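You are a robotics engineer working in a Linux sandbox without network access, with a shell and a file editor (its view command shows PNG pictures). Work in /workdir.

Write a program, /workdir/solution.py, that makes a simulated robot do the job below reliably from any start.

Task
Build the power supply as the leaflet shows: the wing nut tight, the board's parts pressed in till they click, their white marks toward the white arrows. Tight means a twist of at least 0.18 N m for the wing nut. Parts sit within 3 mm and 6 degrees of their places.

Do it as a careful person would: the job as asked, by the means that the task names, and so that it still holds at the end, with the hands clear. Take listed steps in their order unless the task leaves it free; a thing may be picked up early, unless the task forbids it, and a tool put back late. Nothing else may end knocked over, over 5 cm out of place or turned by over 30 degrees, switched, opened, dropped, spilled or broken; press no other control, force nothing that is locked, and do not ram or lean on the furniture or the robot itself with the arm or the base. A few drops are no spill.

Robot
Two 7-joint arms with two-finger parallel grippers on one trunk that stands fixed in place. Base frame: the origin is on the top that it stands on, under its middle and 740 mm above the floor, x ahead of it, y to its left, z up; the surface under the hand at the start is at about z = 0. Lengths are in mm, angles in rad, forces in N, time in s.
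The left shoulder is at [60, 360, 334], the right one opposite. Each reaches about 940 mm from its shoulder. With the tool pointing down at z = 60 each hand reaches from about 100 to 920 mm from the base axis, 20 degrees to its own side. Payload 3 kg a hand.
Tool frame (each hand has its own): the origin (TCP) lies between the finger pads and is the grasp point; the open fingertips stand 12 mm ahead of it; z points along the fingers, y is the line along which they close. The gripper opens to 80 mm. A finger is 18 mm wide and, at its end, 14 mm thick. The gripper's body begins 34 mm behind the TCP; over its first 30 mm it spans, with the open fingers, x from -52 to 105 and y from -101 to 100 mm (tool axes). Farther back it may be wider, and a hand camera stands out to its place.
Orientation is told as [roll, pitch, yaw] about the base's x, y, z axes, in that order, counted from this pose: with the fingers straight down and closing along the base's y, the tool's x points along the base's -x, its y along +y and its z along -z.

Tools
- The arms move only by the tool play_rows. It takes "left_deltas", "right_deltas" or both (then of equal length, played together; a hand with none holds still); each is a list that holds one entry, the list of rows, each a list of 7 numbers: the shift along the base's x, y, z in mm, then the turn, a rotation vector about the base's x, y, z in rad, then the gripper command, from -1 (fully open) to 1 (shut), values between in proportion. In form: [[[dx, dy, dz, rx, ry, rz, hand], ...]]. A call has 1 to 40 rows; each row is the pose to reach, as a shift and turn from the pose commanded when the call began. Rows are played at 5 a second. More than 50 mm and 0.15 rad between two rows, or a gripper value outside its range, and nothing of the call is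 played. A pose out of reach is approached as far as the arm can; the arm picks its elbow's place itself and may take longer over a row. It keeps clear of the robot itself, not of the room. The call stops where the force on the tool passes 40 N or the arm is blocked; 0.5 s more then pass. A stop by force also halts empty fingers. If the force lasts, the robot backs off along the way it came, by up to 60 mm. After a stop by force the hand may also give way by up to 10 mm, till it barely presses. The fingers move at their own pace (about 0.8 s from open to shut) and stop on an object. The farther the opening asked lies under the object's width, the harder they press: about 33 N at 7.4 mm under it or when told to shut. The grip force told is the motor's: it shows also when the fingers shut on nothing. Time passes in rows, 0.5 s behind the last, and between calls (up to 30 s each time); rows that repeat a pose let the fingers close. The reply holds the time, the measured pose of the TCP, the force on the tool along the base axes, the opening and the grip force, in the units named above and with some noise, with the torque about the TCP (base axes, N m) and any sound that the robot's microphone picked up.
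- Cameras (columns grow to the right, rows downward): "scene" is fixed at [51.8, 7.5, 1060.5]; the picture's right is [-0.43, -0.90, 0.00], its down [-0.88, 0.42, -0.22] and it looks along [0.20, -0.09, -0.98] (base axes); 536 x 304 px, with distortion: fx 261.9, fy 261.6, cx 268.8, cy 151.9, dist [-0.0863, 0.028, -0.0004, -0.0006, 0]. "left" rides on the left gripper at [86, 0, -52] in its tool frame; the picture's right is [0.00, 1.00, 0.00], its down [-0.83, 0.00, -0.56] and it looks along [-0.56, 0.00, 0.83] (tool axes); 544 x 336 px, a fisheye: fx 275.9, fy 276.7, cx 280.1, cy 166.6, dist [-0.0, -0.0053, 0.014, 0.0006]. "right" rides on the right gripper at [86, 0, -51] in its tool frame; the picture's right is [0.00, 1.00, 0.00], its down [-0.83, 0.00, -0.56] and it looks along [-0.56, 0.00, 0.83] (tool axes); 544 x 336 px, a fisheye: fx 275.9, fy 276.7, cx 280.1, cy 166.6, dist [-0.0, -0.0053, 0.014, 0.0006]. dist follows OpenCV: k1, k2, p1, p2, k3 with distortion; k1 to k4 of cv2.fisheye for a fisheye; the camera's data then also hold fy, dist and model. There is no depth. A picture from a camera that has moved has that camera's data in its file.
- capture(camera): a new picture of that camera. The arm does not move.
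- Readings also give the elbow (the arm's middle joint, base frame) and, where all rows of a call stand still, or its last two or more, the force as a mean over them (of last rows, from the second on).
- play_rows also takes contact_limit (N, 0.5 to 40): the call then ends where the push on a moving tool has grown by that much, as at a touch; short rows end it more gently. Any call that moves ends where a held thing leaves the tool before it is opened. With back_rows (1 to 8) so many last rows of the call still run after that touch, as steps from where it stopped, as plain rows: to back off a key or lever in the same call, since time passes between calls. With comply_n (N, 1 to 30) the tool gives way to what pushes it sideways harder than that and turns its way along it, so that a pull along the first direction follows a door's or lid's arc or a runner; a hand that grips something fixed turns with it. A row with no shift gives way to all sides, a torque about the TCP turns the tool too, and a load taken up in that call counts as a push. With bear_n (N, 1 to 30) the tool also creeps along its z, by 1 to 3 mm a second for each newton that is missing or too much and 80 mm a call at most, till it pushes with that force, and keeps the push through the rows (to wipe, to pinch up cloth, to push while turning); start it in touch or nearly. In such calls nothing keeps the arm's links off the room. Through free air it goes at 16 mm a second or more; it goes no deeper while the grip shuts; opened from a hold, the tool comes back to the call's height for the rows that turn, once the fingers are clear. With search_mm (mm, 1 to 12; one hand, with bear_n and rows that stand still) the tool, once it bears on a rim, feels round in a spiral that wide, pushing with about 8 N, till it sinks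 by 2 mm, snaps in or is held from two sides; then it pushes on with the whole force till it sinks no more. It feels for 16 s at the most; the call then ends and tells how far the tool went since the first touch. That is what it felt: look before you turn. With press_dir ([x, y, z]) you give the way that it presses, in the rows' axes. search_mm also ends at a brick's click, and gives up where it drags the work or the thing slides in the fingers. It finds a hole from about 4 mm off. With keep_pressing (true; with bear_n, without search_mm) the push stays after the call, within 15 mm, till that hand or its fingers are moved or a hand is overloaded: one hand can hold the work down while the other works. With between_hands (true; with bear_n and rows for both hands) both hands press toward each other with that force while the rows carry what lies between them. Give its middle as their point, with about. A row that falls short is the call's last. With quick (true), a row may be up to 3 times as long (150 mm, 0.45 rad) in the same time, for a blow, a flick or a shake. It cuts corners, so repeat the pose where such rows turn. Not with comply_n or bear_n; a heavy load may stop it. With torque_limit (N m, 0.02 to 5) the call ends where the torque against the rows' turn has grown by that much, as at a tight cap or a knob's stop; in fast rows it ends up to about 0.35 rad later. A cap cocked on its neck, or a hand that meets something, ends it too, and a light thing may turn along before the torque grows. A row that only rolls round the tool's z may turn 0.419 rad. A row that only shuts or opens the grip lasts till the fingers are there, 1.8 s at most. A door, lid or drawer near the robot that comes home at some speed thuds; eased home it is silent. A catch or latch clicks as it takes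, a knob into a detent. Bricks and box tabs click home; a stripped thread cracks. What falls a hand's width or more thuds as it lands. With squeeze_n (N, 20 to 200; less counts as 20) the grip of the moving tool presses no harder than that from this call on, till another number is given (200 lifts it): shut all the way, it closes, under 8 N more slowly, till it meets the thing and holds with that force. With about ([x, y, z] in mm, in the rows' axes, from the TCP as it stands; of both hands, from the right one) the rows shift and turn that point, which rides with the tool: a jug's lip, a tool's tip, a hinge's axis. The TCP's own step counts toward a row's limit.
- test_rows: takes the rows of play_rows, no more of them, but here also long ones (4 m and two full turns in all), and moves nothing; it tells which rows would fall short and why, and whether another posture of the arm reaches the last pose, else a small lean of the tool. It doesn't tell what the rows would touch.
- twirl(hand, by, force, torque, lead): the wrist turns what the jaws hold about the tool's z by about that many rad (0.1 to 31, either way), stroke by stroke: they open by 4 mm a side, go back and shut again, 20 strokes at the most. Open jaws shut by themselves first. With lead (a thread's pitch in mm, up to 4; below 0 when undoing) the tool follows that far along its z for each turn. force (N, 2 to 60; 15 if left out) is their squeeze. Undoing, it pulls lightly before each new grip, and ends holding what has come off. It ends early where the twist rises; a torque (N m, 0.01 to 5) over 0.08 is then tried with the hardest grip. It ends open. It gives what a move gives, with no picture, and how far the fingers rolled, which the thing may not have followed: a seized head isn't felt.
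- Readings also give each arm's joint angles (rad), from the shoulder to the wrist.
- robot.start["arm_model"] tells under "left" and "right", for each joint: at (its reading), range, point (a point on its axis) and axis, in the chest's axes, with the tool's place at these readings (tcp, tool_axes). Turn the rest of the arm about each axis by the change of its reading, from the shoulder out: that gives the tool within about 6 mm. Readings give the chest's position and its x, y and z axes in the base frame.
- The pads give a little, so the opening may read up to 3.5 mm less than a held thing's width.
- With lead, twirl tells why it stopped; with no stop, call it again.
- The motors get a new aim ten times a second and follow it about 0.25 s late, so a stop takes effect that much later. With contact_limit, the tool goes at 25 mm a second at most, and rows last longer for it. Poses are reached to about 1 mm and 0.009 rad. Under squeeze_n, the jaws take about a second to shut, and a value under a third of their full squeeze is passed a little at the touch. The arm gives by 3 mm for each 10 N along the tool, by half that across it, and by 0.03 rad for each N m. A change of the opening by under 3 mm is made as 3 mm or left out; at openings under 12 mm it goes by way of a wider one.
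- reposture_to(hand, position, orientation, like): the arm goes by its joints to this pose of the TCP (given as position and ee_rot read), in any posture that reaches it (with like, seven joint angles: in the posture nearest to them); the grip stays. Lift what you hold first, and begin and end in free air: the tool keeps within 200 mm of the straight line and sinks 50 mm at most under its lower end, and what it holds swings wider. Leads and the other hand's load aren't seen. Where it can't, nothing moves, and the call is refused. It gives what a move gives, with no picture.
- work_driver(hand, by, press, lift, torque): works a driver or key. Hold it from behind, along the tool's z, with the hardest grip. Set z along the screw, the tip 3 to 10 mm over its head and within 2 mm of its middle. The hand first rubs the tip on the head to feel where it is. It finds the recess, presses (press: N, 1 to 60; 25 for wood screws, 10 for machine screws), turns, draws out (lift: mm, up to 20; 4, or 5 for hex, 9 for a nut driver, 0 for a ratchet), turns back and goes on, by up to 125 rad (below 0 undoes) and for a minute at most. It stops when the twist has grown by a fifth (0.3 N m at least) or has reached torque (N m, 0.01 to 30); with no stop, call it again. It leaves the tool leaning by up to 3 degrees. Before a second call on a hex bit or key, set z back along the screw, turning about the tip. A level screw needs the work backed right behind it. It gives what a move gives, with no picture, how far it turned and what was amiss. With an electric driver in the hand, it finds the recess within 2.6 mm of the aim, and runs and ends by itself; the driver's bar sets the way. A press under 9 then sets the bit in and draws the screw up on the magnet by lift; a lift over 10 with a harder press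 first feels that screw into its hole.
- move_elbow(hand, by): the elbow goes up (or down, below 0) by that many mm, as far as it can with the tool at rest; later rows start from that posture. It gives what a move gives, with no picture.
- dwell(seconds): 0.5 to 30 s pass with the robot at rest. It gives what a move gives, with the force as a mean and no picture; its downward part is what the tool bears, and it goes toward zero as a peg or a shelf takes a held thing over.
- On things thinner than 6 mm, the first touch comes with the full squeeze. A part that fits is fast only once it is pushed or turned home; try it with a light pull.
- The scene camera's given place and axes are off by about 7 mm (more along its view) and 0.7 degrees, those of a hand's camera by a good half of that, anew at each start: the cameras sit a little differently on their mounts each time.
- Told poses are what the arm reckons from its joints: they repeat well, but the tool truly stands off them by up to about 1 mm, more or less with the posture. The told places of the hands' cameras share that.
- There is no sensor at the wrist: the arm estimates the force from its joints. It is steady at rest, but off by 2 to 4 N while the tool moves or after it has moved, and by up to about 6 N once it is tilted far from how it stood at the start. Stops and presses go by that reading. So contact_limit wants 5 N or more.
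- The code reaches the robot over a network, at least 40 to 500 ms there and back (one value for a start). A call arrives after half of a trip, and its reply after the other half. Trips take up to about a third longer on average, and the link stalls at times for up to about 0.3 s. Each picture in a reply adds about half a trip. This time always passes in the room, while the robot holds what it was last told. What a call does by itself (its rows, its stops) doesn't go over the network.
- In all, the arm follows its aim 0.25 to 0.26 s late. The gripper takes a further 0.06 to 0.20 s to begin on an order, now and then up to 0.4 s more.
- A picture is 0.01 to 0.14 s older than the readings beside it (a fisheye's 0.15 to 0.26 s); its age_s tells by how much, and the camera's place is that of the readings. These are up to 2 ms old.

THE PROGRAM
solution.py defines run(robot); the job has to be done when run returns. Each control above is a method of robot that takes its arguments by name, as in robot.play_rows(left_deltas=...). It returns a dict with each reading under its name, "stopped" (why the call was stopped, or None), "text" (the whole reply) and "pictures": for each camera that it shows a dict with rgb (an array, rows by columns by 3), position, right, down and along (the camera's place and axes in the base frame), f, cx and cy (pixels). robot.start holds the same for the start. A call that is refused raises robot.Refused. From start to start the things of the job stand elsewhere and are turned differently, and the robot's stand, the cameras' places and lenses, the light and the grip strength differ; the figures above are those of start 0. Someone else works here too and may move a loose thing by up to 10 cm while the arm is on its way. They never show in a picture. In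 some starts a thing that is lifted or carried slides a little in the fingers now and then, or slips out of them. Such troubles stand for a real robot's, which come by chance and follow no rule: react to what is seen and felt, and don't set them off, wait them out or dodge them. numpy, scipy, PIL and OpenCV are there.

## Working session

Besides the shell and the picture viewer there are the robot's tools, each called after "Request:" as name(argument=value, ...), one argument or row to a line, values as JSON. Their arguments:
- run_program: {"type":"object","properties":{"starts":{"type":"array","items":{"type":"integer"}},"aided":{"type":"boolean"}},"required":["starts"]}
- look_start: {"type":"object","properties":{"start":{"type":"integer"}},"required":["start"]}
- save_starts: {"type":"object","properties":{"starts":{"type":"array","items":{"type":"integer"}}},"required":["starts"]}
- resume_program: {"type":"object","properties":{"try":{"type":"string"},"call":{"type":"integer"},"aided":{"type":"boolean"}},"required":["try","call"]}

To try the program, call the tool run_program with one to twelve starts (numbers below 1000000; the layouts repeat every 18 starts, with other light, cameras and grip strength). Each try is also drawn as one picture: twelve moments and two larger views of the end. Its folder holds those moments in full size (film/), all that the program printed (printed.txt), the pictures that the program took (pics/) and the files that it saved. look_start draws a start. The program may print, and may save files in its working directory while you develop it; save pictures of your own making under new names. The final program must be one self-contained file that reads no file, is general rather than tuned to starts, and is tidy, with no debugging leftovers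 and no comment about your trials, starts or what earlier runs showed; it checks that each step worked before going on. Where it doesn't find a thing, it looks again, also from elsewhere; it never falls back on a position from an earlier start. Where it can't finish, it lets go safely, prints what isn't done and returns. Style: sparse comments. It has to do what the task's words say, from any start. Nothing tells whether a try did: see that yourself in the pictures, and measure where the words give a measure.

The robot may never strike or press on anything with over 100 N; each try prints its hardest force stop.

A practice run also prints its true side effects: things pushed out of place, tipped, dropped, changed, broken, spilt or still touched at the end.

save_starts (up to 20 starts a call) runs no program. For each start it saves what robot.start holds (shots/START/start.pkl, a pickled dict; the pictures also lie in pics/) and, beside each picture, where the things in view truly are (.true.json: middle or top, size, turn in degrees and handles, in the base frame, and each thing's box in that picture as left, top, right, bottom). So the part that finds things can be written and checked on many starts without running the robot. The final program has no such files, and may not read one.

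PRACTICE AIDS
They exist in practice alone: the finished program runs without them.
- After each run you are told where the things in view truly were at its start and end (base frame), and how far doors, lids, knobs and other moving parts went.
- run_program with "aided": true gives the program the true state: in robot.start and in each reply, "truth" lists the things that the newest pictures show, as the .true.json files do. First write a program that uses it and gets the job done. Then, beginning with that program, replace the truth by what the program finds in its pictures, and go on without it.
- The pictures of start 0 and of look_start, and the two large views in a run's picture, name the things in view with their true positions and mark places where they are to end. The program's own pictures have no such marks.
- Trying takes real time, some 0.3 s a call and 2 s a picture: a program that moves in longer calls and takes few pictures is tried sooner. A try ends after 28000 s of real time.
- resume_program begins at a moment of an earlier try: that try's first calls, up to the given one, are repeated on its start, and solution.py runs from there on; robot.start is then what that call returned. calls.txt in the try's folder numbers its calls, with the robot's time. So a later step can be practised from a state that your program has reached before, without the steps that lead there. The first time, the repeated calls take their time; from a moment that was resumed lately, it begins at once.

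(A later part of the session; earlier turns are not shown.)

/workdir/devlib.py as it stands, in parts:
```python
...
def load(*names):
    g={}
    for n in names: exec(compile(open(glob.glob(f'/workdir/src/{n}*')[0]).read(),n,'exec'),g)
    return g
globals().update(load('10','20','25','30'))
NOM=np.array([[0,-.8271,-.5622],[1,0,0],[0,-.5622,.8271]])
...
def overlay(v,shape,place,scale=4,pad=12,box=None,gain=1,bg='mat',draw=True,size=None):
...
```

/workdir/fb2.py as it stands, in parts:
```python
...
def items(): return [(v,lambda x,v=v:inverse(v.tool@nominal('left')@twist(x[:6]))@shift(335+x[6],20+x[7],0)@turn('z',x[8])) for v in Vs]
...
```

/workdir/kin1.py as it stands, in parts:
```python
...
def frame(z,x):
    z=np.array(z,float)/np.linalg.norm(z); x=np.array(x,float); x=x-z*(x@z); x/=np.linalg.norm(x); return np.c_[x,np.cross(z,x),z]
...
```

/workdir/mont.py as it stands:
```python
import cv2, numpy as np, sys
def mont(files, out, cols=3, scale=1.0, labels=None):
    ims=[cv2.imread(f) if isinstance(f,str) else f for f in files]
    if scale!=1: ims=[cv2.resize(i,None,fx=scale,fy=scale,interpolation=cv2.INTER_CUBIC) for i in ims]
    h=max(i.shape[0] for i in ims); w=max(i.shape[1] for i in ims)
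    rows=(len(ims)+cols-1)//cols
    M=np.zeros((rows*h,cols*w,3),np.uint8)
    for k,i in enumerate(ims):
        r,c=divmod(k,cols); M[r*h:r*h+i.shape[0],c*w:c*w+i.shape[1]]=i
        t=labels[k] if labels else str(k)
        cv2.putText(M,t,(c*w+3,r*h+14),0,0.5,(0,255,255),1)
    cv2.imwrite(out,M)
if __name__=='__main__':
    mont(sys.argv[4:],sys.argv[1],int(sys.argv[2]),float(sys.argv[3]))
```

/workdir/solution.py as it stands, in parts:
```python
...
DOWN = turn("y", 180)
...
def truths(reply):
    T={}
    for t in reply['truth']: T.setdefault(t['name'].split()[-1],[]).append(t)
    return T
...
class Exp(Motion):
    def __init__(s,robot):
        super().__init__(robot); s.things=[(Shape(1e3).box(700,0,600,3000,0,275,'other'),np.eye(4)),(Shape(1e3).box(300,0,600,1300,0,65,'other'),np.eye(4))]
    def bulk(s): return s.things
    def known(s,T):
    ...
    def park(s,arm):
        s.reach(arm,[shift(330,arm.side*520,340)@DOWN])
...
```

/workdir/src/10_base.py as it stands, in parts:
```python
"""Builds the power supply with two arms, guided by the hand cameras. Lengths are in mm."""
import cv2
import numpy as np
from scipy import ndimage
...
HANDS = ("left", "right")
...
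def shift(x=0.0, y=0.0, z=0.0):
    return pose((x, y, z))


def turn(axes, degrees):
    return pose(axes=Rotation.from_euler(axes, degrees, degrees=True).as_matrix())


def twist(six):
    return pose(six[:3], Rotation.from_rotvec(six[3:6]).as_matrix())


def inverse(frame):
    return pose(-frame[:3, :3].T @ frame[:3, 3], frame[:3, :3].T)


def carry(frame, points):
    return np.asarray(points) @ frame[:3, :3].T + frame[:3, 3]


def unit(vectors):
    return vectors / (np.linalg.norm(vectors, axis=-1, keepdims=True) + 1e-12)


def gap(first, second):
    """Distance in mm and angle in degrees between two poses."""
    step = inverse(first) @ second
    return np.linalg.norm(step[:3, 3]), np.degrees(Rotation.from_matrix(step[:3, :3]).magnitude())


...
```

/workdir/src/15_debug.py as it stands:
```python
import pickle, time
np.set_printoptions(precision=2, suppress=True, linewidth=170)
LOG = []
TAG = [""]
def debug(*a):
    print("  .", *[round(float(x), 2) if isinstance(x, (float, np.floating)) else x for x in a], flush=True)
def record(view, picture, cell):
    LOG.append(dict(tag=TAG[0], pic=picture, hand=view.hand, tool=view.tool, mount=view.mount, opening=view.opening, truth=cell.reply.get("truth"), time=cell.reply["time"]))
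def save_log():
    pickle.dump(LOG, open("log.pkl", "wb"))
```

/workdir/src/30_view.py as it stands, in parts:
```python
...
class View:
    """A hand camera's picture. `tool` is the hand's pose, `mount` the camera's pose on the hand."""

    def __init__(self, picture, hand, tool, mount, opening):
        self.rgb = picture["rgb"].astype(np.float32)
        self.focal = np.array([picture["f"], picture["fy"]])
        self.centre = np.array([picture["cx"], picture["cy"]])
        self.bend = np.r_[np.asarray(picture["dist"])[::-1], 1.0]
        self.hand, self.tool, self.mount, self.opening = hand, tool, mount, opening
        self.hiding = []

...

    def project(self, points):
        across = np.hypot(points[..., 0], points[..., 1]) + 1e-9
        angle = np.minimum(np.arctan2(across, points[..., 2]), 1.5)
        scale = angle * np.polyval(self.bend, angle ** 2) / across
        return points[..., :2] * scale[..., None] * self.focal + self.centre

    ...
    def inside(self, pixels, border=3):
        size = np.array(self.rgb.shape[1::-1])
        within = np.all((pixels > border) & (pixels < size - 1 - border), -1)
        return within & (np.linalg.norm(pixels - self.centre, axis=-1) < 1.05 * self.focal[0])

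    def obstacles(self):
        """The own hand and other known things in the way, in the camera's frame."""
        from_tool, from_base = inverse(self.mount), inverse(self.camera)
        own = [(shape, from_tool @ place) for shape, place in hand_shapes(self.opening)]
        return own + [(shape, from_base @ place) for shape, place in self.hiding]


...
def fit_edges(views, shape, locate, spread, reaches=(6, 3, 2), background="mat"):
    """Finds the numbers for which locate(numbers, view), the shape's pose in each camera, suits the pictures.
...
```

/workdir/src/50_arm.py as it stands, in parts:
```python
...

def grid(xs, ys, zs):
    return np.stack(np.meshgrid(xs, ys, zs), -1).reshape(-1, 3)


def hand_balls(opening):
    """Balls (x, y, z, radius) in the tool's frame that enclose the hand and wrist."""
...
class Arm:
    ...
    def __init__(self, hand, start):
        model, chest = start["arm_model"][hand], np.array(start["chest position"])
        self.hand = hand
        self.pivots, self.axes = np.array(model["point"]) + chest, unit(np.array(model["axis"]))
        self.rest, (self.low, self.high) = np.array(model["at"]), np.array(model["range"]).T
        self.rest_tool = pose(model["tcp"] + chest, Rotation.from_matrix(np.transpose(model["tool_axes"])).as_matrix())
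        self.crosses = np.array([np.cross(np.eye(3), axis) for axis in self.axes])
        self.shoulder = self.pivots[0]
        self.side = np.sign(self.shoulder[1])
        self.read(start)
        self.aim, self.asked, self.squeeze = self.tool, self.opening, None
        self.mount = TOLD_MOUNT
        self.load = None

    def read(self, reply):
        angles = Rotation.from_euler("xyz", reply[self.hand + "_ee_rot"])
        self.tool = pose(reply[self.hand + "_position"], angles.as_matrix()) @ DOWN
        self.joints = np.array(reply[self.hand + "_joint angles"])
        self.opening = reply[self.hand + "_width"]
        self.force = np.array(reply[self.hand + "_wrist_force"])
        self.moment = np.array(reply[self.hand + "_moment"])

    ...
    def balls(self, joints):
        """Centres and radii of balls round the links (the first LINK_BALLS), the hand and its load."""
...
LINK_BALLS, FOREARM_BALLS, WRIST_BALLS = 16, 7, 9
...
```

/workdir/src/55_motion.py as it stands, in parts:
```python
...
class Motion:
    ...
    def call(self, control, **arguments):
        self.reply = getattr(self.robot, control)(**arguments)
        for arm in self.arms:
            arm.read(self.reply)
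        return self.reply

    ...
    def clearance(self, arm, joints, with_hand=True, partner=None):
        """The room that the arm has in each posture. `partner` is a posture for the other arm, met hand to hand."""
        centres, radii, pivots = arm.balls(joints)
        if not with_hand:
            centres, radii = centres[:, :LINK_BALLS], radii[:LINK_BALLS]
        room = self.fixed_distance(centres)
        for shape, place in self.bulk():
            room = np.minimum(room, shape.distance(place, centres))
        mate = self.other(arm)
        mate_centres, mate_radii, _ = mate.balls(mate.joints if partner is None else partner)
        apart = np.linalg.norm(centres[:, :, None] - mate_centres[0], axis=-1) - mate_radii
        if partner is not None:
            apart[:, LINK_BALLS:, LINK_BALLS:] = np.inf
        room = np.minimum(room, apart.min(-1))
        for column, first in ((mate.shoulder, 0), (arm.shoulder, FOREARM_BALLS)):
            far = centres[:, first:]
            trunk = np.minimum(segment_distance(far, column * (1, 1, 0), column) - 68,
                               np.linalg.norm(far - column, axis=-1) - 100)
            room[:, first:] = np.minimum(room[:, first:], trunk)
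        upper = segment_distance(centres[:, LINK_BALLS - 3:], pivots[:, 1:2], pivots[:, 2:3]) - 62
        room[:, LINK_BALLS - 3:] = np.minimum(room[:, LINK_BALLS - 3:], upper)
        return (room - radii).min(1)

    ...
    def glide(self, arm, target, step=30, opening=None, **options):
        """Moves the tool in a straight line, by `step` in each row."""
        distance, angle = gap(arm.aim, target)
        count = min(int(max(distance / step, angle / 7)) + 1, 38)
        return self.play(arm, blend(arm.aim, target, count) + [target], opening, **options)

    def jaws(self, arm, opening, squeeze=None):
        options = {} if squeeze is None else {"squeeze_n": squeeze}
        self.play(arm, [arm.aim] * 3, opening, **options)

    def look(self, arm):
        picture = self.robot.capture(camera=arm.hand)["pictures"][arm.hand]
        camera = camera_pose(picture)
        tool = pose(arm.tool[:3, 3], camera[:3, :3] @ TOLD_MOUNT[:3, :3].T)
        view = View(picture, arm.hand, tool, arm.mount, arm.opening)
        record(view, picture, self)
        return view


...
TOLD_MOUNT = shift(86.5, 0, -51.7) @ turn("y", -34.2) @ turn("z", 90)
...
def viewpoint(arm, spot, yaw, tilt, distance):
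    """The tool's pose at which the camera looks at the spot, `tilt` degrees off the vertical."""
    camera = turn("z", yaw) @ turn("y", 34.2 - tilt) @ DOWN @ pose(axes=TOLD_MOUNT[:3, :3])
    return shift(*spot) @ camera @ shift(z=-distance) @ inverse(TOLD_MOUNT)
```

View /workdir/tmp/a.png

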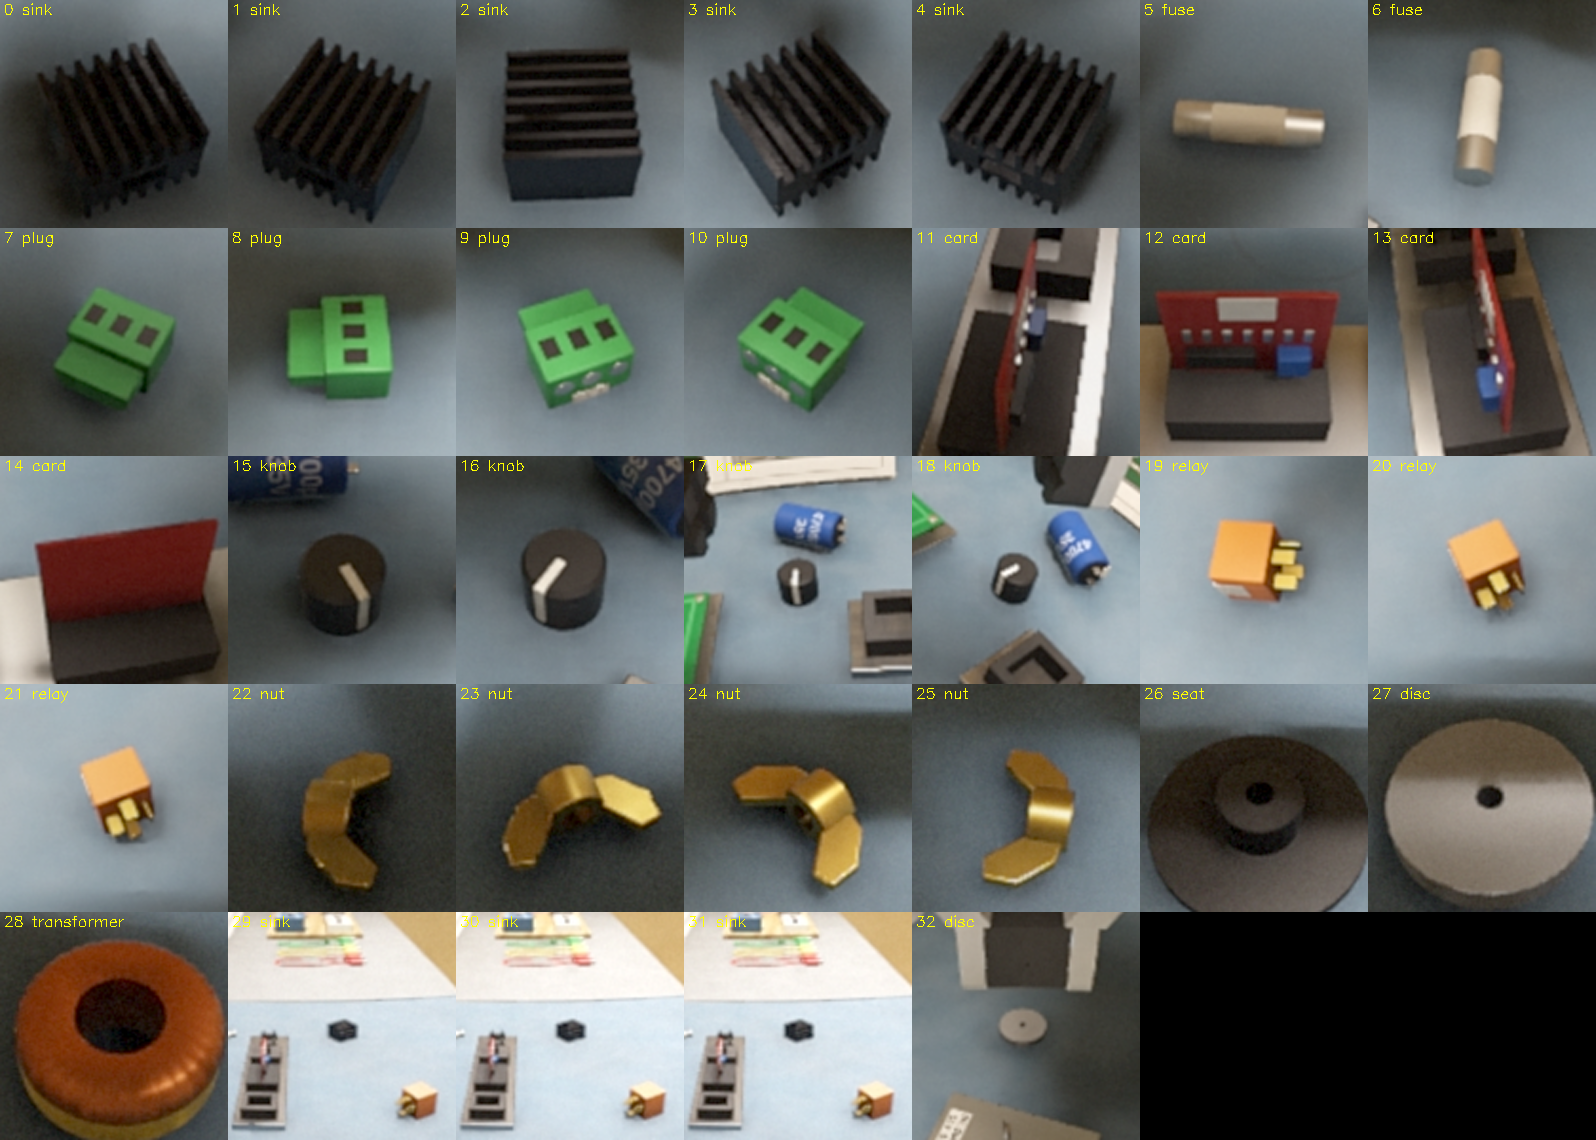

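```bash
cd /workdir && cat > src/20_shape.py <<'E'

# ---------------------------------------------------------------- shapes

# Colour under the bench's usual light, spread of its hue, spread of its brightness (both as logarithms).
PAINTS = {
    "mat": ((90, 115, 135), 0.07, 0.40), "pcb": ((28, 112, 45), 0.35, 0.40), "trace": ((55, 160, 85), 0.35, 0.40),
    "white": ((185, 180, 168), 0.08, 0.35), "black": ((40, 38, 38), 0.10, 0.55), "hole": ((12, 12, 12), 0.15, 0.60),
    "steel": ((135, 128, 120), 0.08, 0.60), "brass": ((135, 100, 35), 0.22, 0.55), "green": ((52, 125, 55), 0.20, 0.50),
    "orange": ((205, 115, 40), 0.20, 0.40), "blue": ((28, 50, 115), 0.20, 0.45), "red": ((100, 26, 26), 0.25, 0.45),
    "copper": ((125, 55, 20), 0.25, 0.55), "yellow": ((115, 92, 28), 0.20, 0.45), "grey": ((115, 110, 105), 0.06, 0.40),
    "paper": ((150, 145, 125), 0.20, 0.50), "other": ((110, 110, 110), 0.60, 0.90),
}
PAINT = {name: index for index, name in enumerate(PAINTS)}
COLOURS, HUE_SPREAD, SHADE_SPREAD = (np.array(column, float) for column in zip(*PAINTS.values()))
SHADE_UNKNOWN = np.isin(np.arange(len(PAINTS)), [PAINT["steel"], PAINT["other"]])


def circle(x, y, radius, corners=24):
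    angles = (np.arange(corners) + 0.5) * 2 * np.pi / corners
    radius = radius * (1 + (np.pi / corners) ** 2 / 3)
    return np.c_[x + radius * np.cos(angles), y + radius * np.sin(angles)]


def rectangle(x, y, dx, dy):
    return np.array([[-1, -1], [1, -1], [1, 1], [-1, 1]]) * (dx / 2, dy / 2) + (x, y)


class Shape:
    """Painted convex prisms. Their edges are kept as short pieces, with the faces that meet there."""

    def __init__(self, piece=4.0):
        self.piece = piece
        self.planes, self.starts, self.paints = np.zeros((0, 4)), [], []
        self.ends, self.faces, self.smooth = np.zeros((0, 2, 3)), np.zeros((0, 2, 3)), np.zeros(0, bool)
        self.corners, self.balls = np.zeros((0, 3)), np.zeros((0, 4))

    def prism(self, outline, low, high, paint, frame=np.eye(4), taper=1.0):
        outline = np.asarray(outline, float)
        after = np.roll(outline, -1, 0)
        if np.sum(outline[:, 0] * after[:, 1] - outline[:, 1] * after[:, 0]) < 0:
            return self.prism(outline[::-1], low, high, paint, frame, taper)
        count, axis = len(outline), frame[:3, 2]
        tapered = outline.mean(0) + taper * (outline - outline.mean(0))
        bottom, top = (carry(frame, np.c_[rim, np.full(count, z)]) for rim, z in ((outline, low), (tapered, high)))
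        sides = unit(np.cross(np.roll(top, -1, 0) - top, top - bottom))
        normals, corners = np.vstack([sides, axis, -axis]), np.vstack([bottom, top])
        reach = np.sum(normals * np.vstack([top, top[0], bottom[0]]), 1)
        self.starts.append(len(self.planes))
        self.paints.append(PAINT[paint])
        self.planes = np.vstack([self.planes, np.c_[normals, reach]])
        self.corners = np.vstack([self.corners, corners])
        middle = corners.mean(0)
        self.balls = np.vstack([self.balls, np.r_[middle, np.linalg.norm(corners - middle, axis=1).max()]])
        edges = [(top[i - 1], top[i], sides[i - 1], axis, False) for i in range(count)]
        if high - low > 0.5:
            edges += [(bottom[i - 1], bottom[i], sides[i - 1], -axis, False) for i in range(count)]
            edges += [(bottom[i], top[i], sides[i - 1], sides[i], count > 10) for i in range(count)]
        ends, faces, smooth = [], [], []
        for first, last, face, other_face, rounded in edges:
            stops = np.linspace(first, last, 2 + max(int(np.linalg.norm(last - first) / self.piece - 0.37), 0))
            ends += list(zip(stops[:-1], stops[1:]))
            faces += [(face, other_face)] * (len(stops) - 1)
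            smooth += [rounded] * (len(stops) - 1)
        self.ends, self.faces = np.vstack([self.ends, ends]), np.vstack([self.faces, faces])
        self.smooth = np.r_[self.smooth, smooth]
        return self

    def box(self, x, y, dx, dy, low, high, paint="other", frame=np.eye(4)):
        return self.prism(rectangle(x, y, dx, dy), low, high, paint, frame)

    def rod(self, x, y, diameter, low, high, paint="other", frame=np.eye(4), taper=1.0):
        return self.prism(circle(x, y, diameter / 2, 24 if diameter > 9 else 12), low, high, paint, frame, taper)

    def mark(self, outline, level, paint, frame=np.eye(4)):
        return self.prism(outline, level - 0.05, level + 0.05, paint, frame)

    def distance(self, place, points):
        """How far the points are from the shape at that place, at least."""
        heights = carry(inverse(place), points) @ self.planes[:, :3].T - self.planes[:, 3]
        return np.maximum.reduceat(heights, self.starts, -1).min(-1)

    def cast(self, place, rays):
        """Depth, paint and normal where unit rays from the origin meet the shape at that place."""
        normals = (self.planes[:, :3] @ place[:3, :3].T).astype(np.float32)
        reach = (self.planes[:, 3] + normals @ place[:3, 3]).astype(np.float32)
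        rays, centres = rays.astype(np.float32), carry(place, self.balls[:, :3])
        passing = (centres @ rays.T) ** 2 > (np.sum(centres ** 2, 1) - self.balls[:, 3] ** 2)[:, None]
        depth, paint, face = np.full(len(rays), np.inf), np.zeros(len(rays), int), np.zeros(len(rays), int)
        for first, last, colour, near in zip(self.starts, self.starts[1:] + [None], self.paints, passing):
            index = np.flatnonzero(near)
            if not len(index):
                continue
            slope = normals[first:last] @ rays[index].T + np.float32(1e-12)
            crossing = reach[first:last, None] / slope
            entering = np.where(slope < 0, crossing, -np.inf)
            entry = entering.max(0)
            hit = (entry > 0) & (entry < np.where(slope > 0, crossing, np.inf).min(0)) & (entry < depth[index])
            index = index[hit]
            depth[index], paint[index], face[index] = entry[hit], colour, first + entering[:, hit].argmax(0)
        return depth, paint, normals[face]


def cast(things, rays, background="other"):
    depth, paint = np.full(len(rays), np.inf), np.full(len(rays), PAINT[background])
    normal, owner = np.zeros((len(rays), 3)), np.full(len(rays), -1)
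    for index, (shape, place) in enumerate(things):
        hit, hit_paint, hit_normal = shape.cast(place, rays)
        nearer = hit < depth
        depth[nearer], paint[nearer], normal[nearer] = hit[nearer], hit_paint[nearer], hit_normal[nearer]
        owner[nearer] = index
    return depth, paint, normal, owner

E
cat > src/25_models.py <<'E'

# ---------------------------------------------------------------- the hand, the board and its parts

SIDE = turn("z", 90) @ turn("x", 90)            # outlines in (y, z), drawn out along x
FRONT = turn("x", 90)                           # outlines in (x, z), drawn out along -y

FINGER = (Shape()
          .box(0, 7, 18, 14, -6, 12)
          .prism([(5, -6), (14, -5), (27, -24), (15, -24)], -10, 10, "other", SIDE)
          .box(0, 21, 21, 12, -36, -24))
PALM = Shape(1e3).box(0, 0, 44, 204, -100, -34)


def hand_shapes(opening):
    half = shift(y=opening / 2)
    return [(FINGER, half), (FINGER, turn("z", 180) @ half), (PALM, np.eye(4))]


# The board's frame lies on the bench under the chassis' middle; the white arrows are on the sockets' -x side.
PCB_TOP = 15.9
SOCKETS = {"stud": (0, 112), "C1": (36, 33.8), "C2": (36, -18.25), "card": (36, -70.3), "sink": (36, -124.3),
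           "fuse": (-36.1, 33.8), "relay": (-36.1, -18.25), "knob": (-36.1, -70.3), "plug": (-36.1, -124.3)}


def board_shape():
    at = {name: shift(*spot) for name, spot in SOCKETS.items()}
    board = Shape(6).box(0, 0, 150, 320, 0, 7.35, "steel").box(0, -47.15, 135.7, 213.9, 14.3, PCB_TOP, "pcb")
    board.mark(rectangle(-57.3, 112.45, 20.5, 56.7), 7.35, "white").rod(0, 112, 5, 7, 58.8, "steel")
    for name, away in (("C1", 20.85), ("C2", 20.85), ("card", 11.8), ("relay", 20.85), ("knob", 18.85), ("plug", 13.85)):
        board.mark([(3.6 - away, 0), (-3.6 - away, 4.8), (-3.6 - away, -4.8)], PCB_TOP, "white", at[name])
    for name in ("C1", "C2"):
        board.rod(0, 0, 32.4, PCB_TOP, 26.3, "white", at[name]).mark(circle(0, 0, 12.5), 26.3, "other", at[name])
    board.box(0, 0, 10.7, 45.6, PCB_TOP, 27.7, "black", at["card"]).mark(rectangle(0, 0, 2, 36.4), 27.7, "hole", at["card"])
    board.box(-0.6, 0, 3, 9.8, PCB_TOP, 35.7, "black", at["sink"]).box(1.55, 0, 1.3, 9.8, PCB_TOP, 35.7, "steel", at["sink"])
    board.box(0, 0, 31.8, 31.8, PCB_TOP, 27.7, "black", at["relay"])
    for slot in ((8.5, 0, 1.9, 6.9), (-8.1, 0, 6.9, 1.9), (0, 8.5, 6.9, 1.9), (0, -8.5, 6.9, 1.9)):
        board.mark(rectangle(*slot), 27.7, "hole", at["relay"])
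    board.rod(0, 0, 19.4, PCB_TOP, 25.1, "steel", at["knob"]).rod(0, 0, 5.4, 25.1, 38.8, "steel", at["knob"])
    board.box(0, 0, 14.9, 27.9, PCB_TOP, 26.8, "green", at["plug"]).mark(rectangle(0, 0, 8.2, 20.8), 26.8, "other", at["plug"])
    for end in (-1, 1):
        board.box(0, end * 16.4, 16.5, 12, PCB_TOP, 24.45, "black", at["fuse"])
        for wall in ((7, end * 16.4, 2.5, 12), (-7, end * 16.4, 2.5, 12), (0, end * 21.1, 16.5, 2.5)):
            board.box(*wall, 24.45, 31.9, "brass", at["fuse"])
    for x, start in ((5.8, -118), (1.75, -62), (-2.3, -8), (61.8, -145)):
        board.mark(rectangle(x, (start + 55) / 2, 2.4, 55 - start), PCB_TOP, "trace")
    return board.mark(rectangle(22, -146.6, 80, 2.4), PCB_TOP, "trace")


BOARD = board_shape()
E
cat > parts0.py <<'E'
from devlib import *
def seat(d=58,t=-4.5,b=22,h=6.5):
    return Shape().rod(0,0,d,-8,t,'black').rod(0,0,b,t,8,'black').mark(circle(0,0,h/2,12),8,'hole').mark(circle(0,0,h/2,12),-8,'hole')
def transformer(d=58,y0=-11,y1=1,z1=8,z2=12,d2=54,d3=45,h=25):
    s=Shape().rod(0,0,d3+6,-14,y0,'copper',taper=d/(d3+6)).rod(0,0,d,y0,y1,'yellow').rod(0,0,d,y1,z1,'copper')
    s.rod(0,0,d,z1,z2,'copper',taper=d2/d).rod(0,0,d2,z2,14,'copper',taper=d3/d2)
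    return s.mark(circle(0,0,h/2),14,'black').mark(circle(0,0,h/2),-14,'black')
def disc(d=50,t=4.5,b=22,h=6.5):
    return Shape().rod(0,0,d,t,7.5,'grey').rod(0,0,b,-7.5,t,'grey').mark(circle(0,0,h/2,12),7.5,'hole').mark(circle(0,0,h/2,12),-7.5,'hole')
def nut(b=13,t=0.5,w=1.5,y1=6,z1=-7,y2=12,z2=-5,y3=17,z3=2,y4=15.5,z4=8.5,y5=10,z5=7,y6=6,z6=0,h=6):
    s=Shape(3).rod(0,0,b,-8.5,t,'brass')
    for k in(-1,1): s.prism([(k*y1,z1),(k*y2,z2),(k*y3,z3),(k*y4,z4),(k*y5,z5),(k*y6,z6)],-w,w,'brass',SIDE)
    return s.mark(circle(0,0,h/2,12),t,'black').mark(circle(0,0,h/2,12),-8.5,'black')
def capacitor(d=24.5,z0=-19,z1=23.5,sw=6,s0=-18,s1=22,px=5,pw=1,pl=4,t=20,so=12.5):
    s=Shape().rod(0,0,d,z0,z1,'blue').box(-so+.6,0,1.2,sw,s0,s1,'white').mark(circle(0,0,t/2),z1,'steel').mark(circle(0,0,t/2),z0,'black')
    for k in(-1,1): s.box(k*px,0,pw,pl,-23.5,z0,'steel')
    return s
def card(x=2.2,t=1.6,w=44,z0=-13,tw=35,ly=0,lz=15,lw=14,lh=8,by=-13,bz=-2,bw=8,bh=7,bt=4.5,ky=8,kz=-2,kw=18,kh=7,kt=3):
    s=Shape().box(x,0,t,w,z0,21,'red').box(x,0,t,tw,-21,z0,'brass'); f=x-t/2
    return s.mark(rectangle(ly,lz,lw,lh),f-.1,'white',SIDE).box(f-bt/2,by,bt,bw,bz-bh/2,bz+bh/2,'blue').box(f-kt/2,ky,kt,kw,kz-kh/2,kz+kh/2,'black')
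def sink(c=9,f=1.4,w=30,t=21,sx=5,sy=10.6):
    s=Shape().box(0,0,c,w-.2,-15,15,'black')
    for y in np.linspace(-1,1,7)*(w-f)/2: s.box(0,y,t,f,-15,15,'black')
    return s.mark(rectangle(0,0,sx,sy),-15,'hole')
def fuse(d=10,c=9.4,l=9.5):
    return Shape().rod(0,0,d,-l,l,'white',FRONT).rod(0,0,c,l,19,'steel',FRONT).rod(0,0,c,-19,-l,'steel',FRONT)
def relay(w=28,z0=-8,p=8.4,bw=6.3,bt=.8,mz=12,mw=14,mh=8):
    s=Shape().box(0,0,w,w,z0,18,'orange').mark(rectangle(0,mz,mw,mh),-w/2-.1,'white',SIDE)
    for r in((p,0,bt,bw),(-p,0,bw,bt),(0,p,bw,bt),(0,-p,bw,bt)): s.box(*r,-18,z0,'brass')
    return s
def knob(d=23,z1=9.5,lw=2.6,l0=-1.5,so=12.2,s0=-8,h=6.2):
    return Shape().rod(0,0,d,-10,z1,'black').box((l0-so)/2,0,so+l0,lw,z1,10,'white').box(-so+.5,0,1,lw,s0,z1,'white').mark(circle(0,0,h/2,12),-10,'hole')
def plug(dx=14.5,dy=24,z0=-3,z1=12.5,nx=7.6,ny=20.2,ch=2,hz=4.5,hp=7.5,hw=4,hh=5,mw=10,mx=2,sd=4.5,sx=.5):
    s=Shape().box(0,0,dx,dy,z0,z1,'green').prism([(nx/2,-ny/2),(nx/2,ny/2),(ch-nx/2,ny/2),(-nx/2,ny/2-ch),(-nx/2,ch-ny/2),(ch-nx/2,-ny/2)],-13,z0,'green')
    for k in(-1,0,1): s.mark(rectangle(k*hp,hz,hw,hh),dx/2+.1,'black',SIDE).mark(circle(sx,k*hp,sd/2,12),z1+.1,'steel')
    return s.box(-dx/2+mx/2-.2,0,mx,mw,z1-2,z1+.3,'white')
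BUILD=dict(seat=seat,transformer=transformer,disc=disc,nut=nut,capacitor=capacitor,card=card,sink=sink,fuse=fuse,relay=relay,knob=knob,plug=plug)
E
python - <<'E'
import re
s=open('/workdir/src/30_view.py').read()
s=s.replace('''    def __init__(self, picture, hand, tool, mount, opening):
        self.rgb = picture["rgb"].astype(np.float32)
''','''    def __init__(self, picture, hand, tool, mount, opening, balance=1.0):
        self.rgb = (picture["rgb"] * balance).astype(np.float32)
        self.glaring = picture["rgb"].max(2) > 250
''')
open('/workdir/src/30_view.py','w').write(s)
E
cat > src/32_search.py <<'E'


def log_colour(rgb):
    """Brightness and two hue coordinates."""
    red, green, blue = np.moveaxis(np.log(rgb + 6.0), -1, 0)
    return (red + green + blue) / 3, red - green, blue - green


def paint_odds(view):
    """For each paint and pixel, the log of how much better that paint explains the pixel than the surroundings do."""
    rgb = cv2.GaussianBlur(view.rgb, (0, 0), 0.6)
    shade, warm, cool = log_colour(rgb)
    noise = np.sum(1 / (rgb + 6.0) ** 2, -1) * 2.0 + view.glaring * 0.03
    chances = []
    for usual, hue_spread, shade_spread in zip(np.transpose(log_colour(COLOURS)), HUE_SPREAD, SHADE_SPREAD):
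        variance = hue_spread ** 2 + noise
        misfit = ((warm - usual[1]) ** 2 + (cool - usual[2]) ** 2) / variance + ((shade - usual[0]) / shade_spread) ** 2
        chances.append(np.exp(-0.5 * misfit) / (variance * shade_spread))
    chances = np.array(chances, np.float32)
    stray = 0.1 * chances[PAINT["other"]] + 0.02
    odds = np.log((chances + stray) / (0.5 * chances[PAINT["mat"]] + 0.5 * chances.mean(0) + stray))
    odds[PAINT["other"]] = 0
    return np.clip(odds, -3, 3)


def colour_scores(view, shape, places, shifts=np.zeros((1, 3)), samples=900):
    """How well the picture's colours suit the shape at each place, for each shift of it; in mm^2 of evidence."""
    odds, to_camera = view.odds, inverse(view.camera)
    scores = np.zeros((len(places), len(shifts)))
    for row, place in zip(scores, places):
        seen = to_camera @ place
        outline = view.project(carry(seen, shape.corners))
        low, high = outline.min(0), outline.max(0)
        step = max(np.sqrt(np.prod(high - low) / samples), 0.8)
        pixels = grid(*(np.arange(first + step / 2, last, step) for first, last in zip(low, high)))
        rays = view.rays(pixels)
        depth, paint, _ = shape.cast(seen, rays)
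        shown = depth < cast(view.obstacles(), rays)[0]
        moves = view.pixels(place[:3, 3] + shifts) - view.project(seen[:3, 3])
        columns, rows = np.moveaxis(np.rint(pixels[shown] + moves[:, None]).astype(int), -1, 0)
        found = odds[paint[shown], np.clip(rows, 0, odds.shape[1] - 1), np.clip(columns, 0, odds.shape[2] - 1)]
        row[:] = found @ (depth[shown] * step / view.focal[0]) ** 2
    return scores
E
python - <<'E'
s=open('/workdir/src/10_base.py').read()
s=s.replace('import cv2\n','from functools import cached_property\n\nimport cv2\n')
s=s.replace('def gap(first','''def grid(*axes):
    return np.stack(np.meshgrid(*axes), -1).reshape(-1, len(axes))


def gap(first''')
open('/workdir/src/10_base.py','w').write(s)
s=open('/workdir/src/50_arm.py').read()
s=s.replace('''def grid(xs, ys, zs):
    return np.stack(np.meshgrid(xs, ys, zs), -1).reshape(-1, 3)


''','')
open('/workdir/src/50_arm.py','w').write(s)
s=open('/workdir/src/30_view.py').read()
s=s.replace('''    def project(self, points):''','''    @cached_property
    def odds(self):
        """The paints' odds, blank at the picture's rim and where the own hand shows."""
        height, width = self.rgb.shape[:2]
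        pixels = grid(np.arange(2, width, 4.0), np.arange(2, height, 4.0))
        useful = self.inside(pixels) & np.isinf(cast(self.obstacles()[:3], self.rays(pixels))[0])
        useful = useful.reshape(len(range(2, height, 4)), -1).astype(np.uint8)
        return paint_odds(self) * cv2.resize(useful, (width, height), interpolation=cv2.INTER_NEAREST)

    def project(self, points):''')
open('/workdir/src/30_view.py','w').write(s)
s=open('/workdir/devlib.py').read()
s=s.replace("load('10','20','25','30')","load('10','20','25','30','32','50','55')")
s+='''
def logview(e,mount=None,balance=1.0):
    return View(e['pic'],e['hand'],e['tool'],e['mount'] if mount is None else mount,e['opening'],balance)
def truth_of(L):
    T={}
    for e in L:
        t={}
        for x in e['truth'] or []: t.setdefault(x['name'].split()[-1],[]).append(x)
        for n,x in t.items():
            if len(x)>len(T.get(n,[])): T[n]=x
    return T
np.set_printoptions(precision=2,suppress=True,linewidth=170)
'''
open('/workdir/devlib.py','w').write(s)
E
cat > tmp/c1.py <<'E'
import sys,time; sys.path.insert(0,'.')
from parts0 import *
L=pickle.load(open('runs/008_start8/log.pkl','rb')); T=truth_of(L)
ch=T['chassis'][0]; B=shift(*ch['centre'][:2]); M={}; W={}
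for h in HANDS:
    Vs=[logview(e) for e in L if e['hand']==h and e['tag']=='calib']
    t=time.time()
    x,share=fit_edges(Vs,BOARD,lambda x,v:inverse(v.tool@TOLD_MOUNT@twist(x[:6]))@B@twist(np.r_[x[6:9],0,0,x[9]]),[4,4,4,.01,.01,.01,2,2,1,.02],(10,6,3,2))
    print(h,x[:3],np.degrees(x[3:6]),x[6:9],np.degrees(x[9]),share,time.time()-t); M[h]=TOLD_MOUNT@twist(x[:6])
    px=np.vstack([e['pic']['rgb'].reshape(-1,3) for e in L if e['hand']==h and e['tag']=='survey']).astype(float)
    ok=(px[:,2]>1.2*px[:,0])&(px[:,1]>1.08*px[:,0])&(px[:,2]>px[:,1]); m=np.median(px[ok],0); print(m,ok.mean()); W[h]=COLOURS[0]/m
pickle.dump((M,W),open('tmp/cal8.pkl','wb'))
E
python tmp/c1.py
```

```text
left [1.18 3.32 7.53] [ 0.5  -0.18  1.21] [ 0.68  1.34 -0.52] -1.2062949574593926 0.7688794720832541 0.2992422580718994
[ 75.  94. 103.] 0.5504092261904762
right [-0.51 -4.8   1.64] [-0.52  0.35 -0.7 ] [-0.15  0.51 -0.38] 0.9896949274655127 0.8387544243380493 0.28496646881103516
[ 91. 112. 123.] 0.4825987686741363
```

```bash
cd /workdir && cat > tmp/c2.py <<'E'
import sys,time; sys.path.insert(0,'.')
from parts0 import *
L=pickle.load(open('runs/008_start8/log.pkl','rb')); T=truth_of(L)
ch=T['chassis'][0]; print(ch); B=shift(*ch['centre'][:2]); ims=[]
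for h in HANDS:
    Vs=[logview(e) for e in L if e['hand']==h and e['tag']=='calib']
    for v in Vs:
        x,share=fit_edges([v],BOARD,lambda x,v:inverse(v.tool@TOLD_MOUNT@twist(x[:6]))@B,[5,5,5,.02,.02,.02],(14,10,6,3,2,2))
        print(h,x[:3],np.degrees(x[3:6]),round(share,2))
        if h=='left': ims.append(overlay(v,BOARD,inverse(v.tool@TOLD_MOUNT@twist(x[:6]))@B,size=800,gain=1.2))
mont(ims[:4],'tmp/a.png',2)
E
python tmp/c2.py
```

```text
{'name': 'power supply chassis', 'centre': [285.0, 20.0, 30.0], 'size': [320.0, 150.0, 59.0], 'yaw': -90.0, 'tilt': 0, 'foot_top_z': [0.0, 59.0]}
left [-1.84  3.26  7.9 ] [0.3  0.69 0.07] 0.92
left [0.91 0.84 5.46] [0.72 0.65 0.57] 0.94
left [-1.82  3.88  6.33] [0.6  0.13 0.17] 0.91
left [0.46 4.53 7.92] [ 0.41  0.1  -0.  ] 0.93
left [1.52 3.28 7.27] [0.44 0.19 0.12] 0.9
right [-0.01 -5.67  1.42] [-0.79 -0.12  0.12] 0.87
right [ 0.52 -5.28  0.93] [-0.47  0.26  0.13] 0.95
right [ 0.91 -4.89  1.08] [-0.41 -0.08  0.41] 0.91
right [ 0.05 -4.31  1.57] [-0.48 -0.03  0.32] 0.88
right [ 0.38 -2.84  1.07] [-0.08  0.14  0.08] 0.85
```

View /workdir/tmp/a.png

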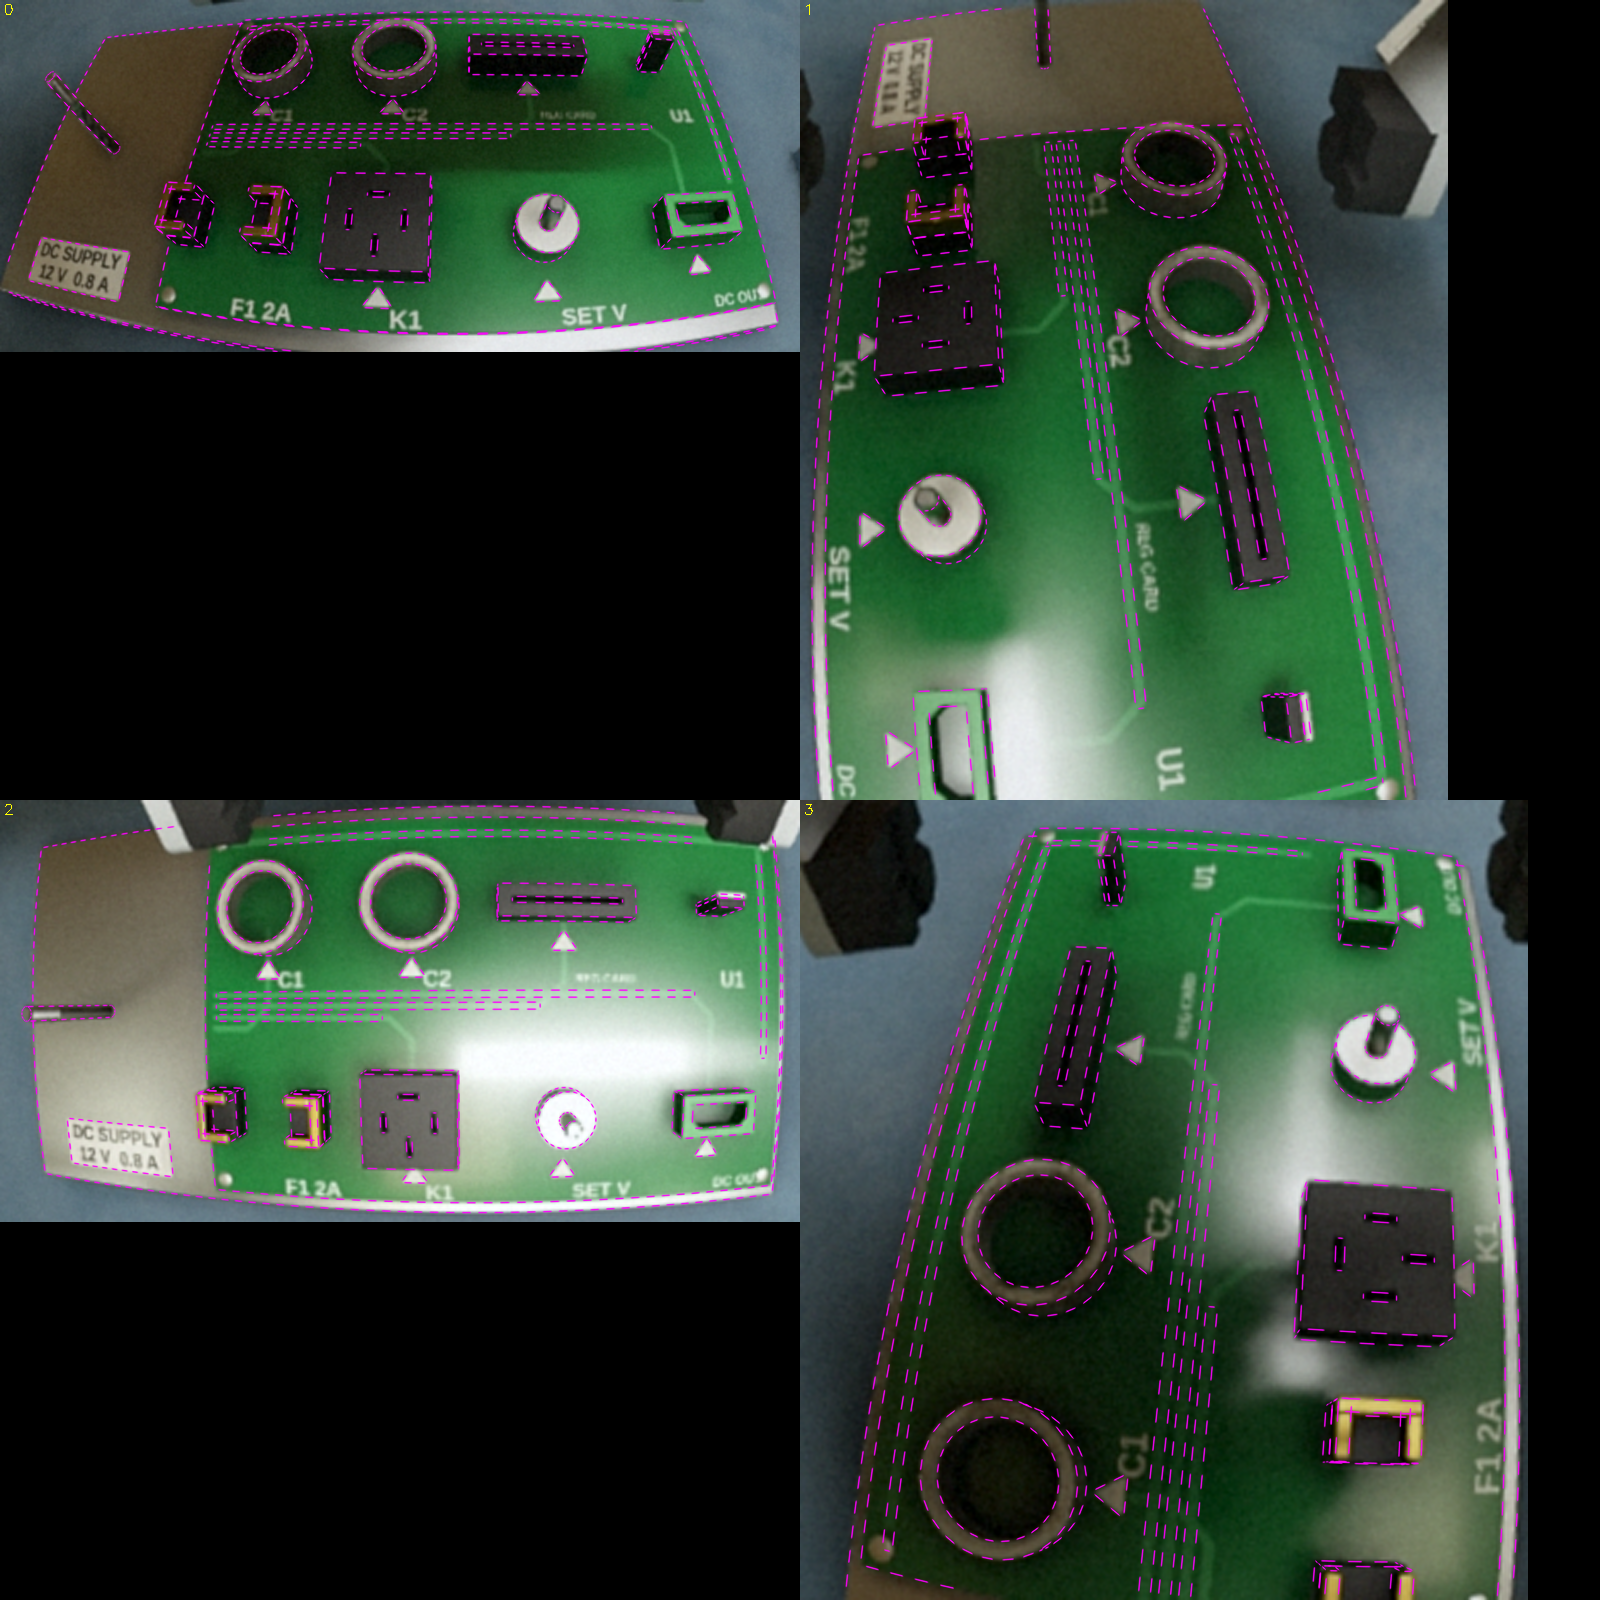

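```bash
cd /workdir && python - <<'E'
s=open('src/55_motion.py').read()
s=s.replace('''        for column, first in ((mate.shoulder, 0), (arm.shoulder, FOREARM_BALLS)):''','''        for column, first, radius in ((mate.shoulder, 0, 102), (arm.shoulder, FOREARM_BALLS, 72)):''')
s=s.replace('column) - 68,','column) - radius,')
s=s.replace("view = View(picture, arm.hand, tool, arm.mount, arm.opening)","view = View(picture, arm.hand, tool, arm.mount, arm.opening, arm.balance)")
open('src/55_motion.py','w').write(s)
s=open('src/50_arm.py').read()
s=s.replace("        self.mount = TOLD_MOUNT\n","        self.mount, self.balance = TOLD_MOUNT, 1.0\n")
open('src/50_arm.py','w').write(s)
s=open('src/15_debug.py').read()
s=s.replace("opening=view.opening,","opening=view.opening, joints=cell.arms[HANDS.index(view.hand)].joints, told=cell.arms[HANDS.index(view.hand)].tool,")
open('src/15_debug.py','w').write(s)
s=open('exp.py').read()
open('expbase.py','w').write(s[:s.index('def run')].replace("s.things=[(Shape(1e3).box(700,0,600,3000,0,275,'other'),np.eye(4)),","s.things=[(Shape(1e3).box(700,0,600,3000,0,275,'other'),np.eye(4)),(Shape(1e3).box(780,0,200,3000,0,2750,'other'),np.eye(4)),"))
E
cat > exp.py <<'E'
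def run(robot):
    t0=time.time(); c=Exp(robot); T=truths(robot.start)
    try:
        for arm in c.arms:
            c.glide(arm,shift(z=max(0,350-arm.tool[2,3]))@arm.aim)
        c.known(T); ch=np.array(T['chassis'][0]['centre'])*[1,1,0]
        c.park(c.arms[1])
        for arm in c.arms:
            for dy,yaw,tilt,dist in((-40,0,34,175),(-40,85,25,175),(-40,0,0,200),(-40,-85,25,175),(-40,-170*arm.side,25,185),(-40,45,34,150),(-40,-45,34,150),(-40,0,34,260),(30,0,34,140),(-100,0,34,140)):
                if c.reach(arm,[viewpoint(arm,ch+(0,dy,16),yaw,tilt,dist)]):
                    TAG[0]='first'; c.look(arm); c.call('dwell',seconds=1); TAG[0]='calib'; c.look(arm)
                else: debug('no calib',arm.hand,yaw)
            TAG[0]='finger'
            c.reach(arm,[shift(330,arm.side*330,250)@turn('y',34)@DOWN])
            for o in (80,50,25,0): c.jaws(arm,o); c.call('dwell',seconds=.6); c.look(arm)
            c.jaws(arm,80)
            c.park(arm)
        debug('end',time.time()-t0,c.reply['time'])
    finally: save_log()
E
cat > mk.sh <<'E'
#!/bin/sh
cd /workdir; cat src/[0-5]*.py "$@" > solution.py; python -c "import solution"
E
chmod +x mk.sh; ./mk.sh expbase.py exp.py
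```

```text
(no output)
```

Request:
run_program(
  starts=[1,4],
  aided=true,
)

```text
start 1: the program ran to its end; ended at 173 s after 123 calls; force stops 0; side effects: none; picture: runs/009_start1/film.png
truly, at the start (base frame, mm): transformer seat middle [465.0, 452.0, 8.0], turned 172.0 degrees; toroid transformer middle [196.0, 138.0, 14.0], turned -172.0 degrees; clamp disc middle [427.0, 262.0, 8.0], turned 26.0 degrees; wing nut middle [607.0, 292.0, 7.0], turned 82.0 degrees; can capacitor middle [607.0, -318.0, 13.0], turned -22.0 degrees; can capacitor middle [516.0, -355.0, 13.0], turned -137.0 degrees; regulator card middle [400.0, -265.0, 35.0], turned -98.0 degrees; heat sink middle [372.0, -451.0, 11.0], turned 170.0 degrees; cartridge fuse middle [255.0, -150.0, 5.0], turned 30.0 degrees; plug-in relay middle [266.0, -375.0, 14.0], turned 73.0 degrees; pointer knob middle [530.0, -259.0, 10.0], turned 169.0 degrees; terminal plug middle [530.0, -163.0, 8.0], turned 162.0 degrees; parts holder middle [399.0, -293.0, 11.0], turned -98.0 degrees; power supply leaflet middle [662.0, 2.0, 133.0], turned -89.0 degrees; power supply chassis middle [385.0, 20.0, 30.0], turned -90.0 degrees
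truly, at the end (base frame, mm): transformer seat middle [465.0, 452.0, 8.0], turned 172.0 degrees; toroid transformer middle [196.0, 138.0, 14.0], turned -172.0 degrees; clamp disc middle [427.0, 262.0, 8.0], turned 26.0 degrees; wing nut middle [607.0, 292.0, 7.0], turned 82.0 degrees; can capacitor middle [607.0, -318.0, 13.0], turned -22.0 degrees; can capacitor middle [516.0, -355.0, 13.0], turned -137.0 degrees; regulator card middle [400.0, -265.0, 35.0], turned -98.0 degrees; heat sink middle [372.0, -451.0, 11.0], turned 170.0 degrees; cartridge fuse middle [255.0, -150.0, 5.0], turned 30.0 degrees; plug-in relay middle [266.0, -375.0, 14.0], turned 73.0 degrees; pointer knob middle [530.0, -259.0, 10.0], turned 169.0 degrees; terminal plug middle [530.0, -163.0, 8.0], turned 162.0 degrees; parts holder middle [399.0, -293.0, 11.0], turned -98.0 degrees
  . end 63.35 173.0

start 4: the program ran to its end; ended at 158 s after 123 calls; force stops 0; side effects: none; picture: runs/009_start4/film.png
truly, at the start (base frame, mm): transformer seat middle [400.0, 422.0, 8.0], turned -179.0 degrees; toroid transformer middle [259.0, 367.0, 14.0], turned -52.0 degrees; clamp disc middle [375.0, 259.0, 8.0], turned -73.0 degrees; wing nut middle [218.0, -11.0, 7.0], turned 73.0 degrees; can capacitor middle [526.0, -177.0, 13.0], turned 146.0 degrees; can capacitor middle [520.0, 8.0, 13.0], turned 159.0 degrees; regulator card middle [346.0, -266.0, 35.0], turned -83.0 degrees; heat sink middle [592.0, -216.0, 11.0], turned -62.0 degrees; cartridge fuse middle [540.0, -403.0, 5.0], turned 98.0 degrees; plug-in relay middle [504.0, -132.0, 14.0], turned 96.0 degrees; pointer knob middle [502.0, -314.0, 10.0], turned 92.0 degrees; terminal plug middle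 [259.0, -197.0, 8.0], turned 52.0 degrees; power supply leaflet middle [672.0, 55.0, 133.0], turned -90.0 degrees; parts holder middle [352.0, -293.0, 11.0], turned -83.0 degrees; power supply chassis middle [385.0, 20.0, 30.0], turned -90.0 degrees
truly, at the end (base frame, mm): transformer seat middle [400.0, 422.0, 8.0], turned -179.0 degrees; toroid transformer middle [259.0, 367.0, 14.0], turned -52.0 degrees; clamp disc middle [375.0, 259.0, 8.0], turned -73.0 degrees; wing nut middle [218.0, -11.0, 7.0], turned 73.0 degrees; can capacitor middle [526.0, -177.0, 13.0], turned 146.0 degrees; can capacitor middle [520.0, 8.0, 13.0], turned 159.0 degrees; regulator card middle [346.0, -266.0, 35.0], turned -83.0 degrees; heat sink middle [592.0, -216.0, 11.0], turned -62.0 degrees; cartridge fuse middle [540.0, -403.0, 5.0], turned 98.0 degrees; plug-in relay middle [504.0, -132.0, 14.0], turned 96.0 degrees; pointer knob middle [502.0, -314.0, 10.0], turned 92.0 degrees; terminal plug middle [259.0, -197.0, 8.0], turned 52.0 degrees; parts holder middle [352.0, -293.0, 11.0], turned -83.0 degrees
  . end 60.73 157.5
```

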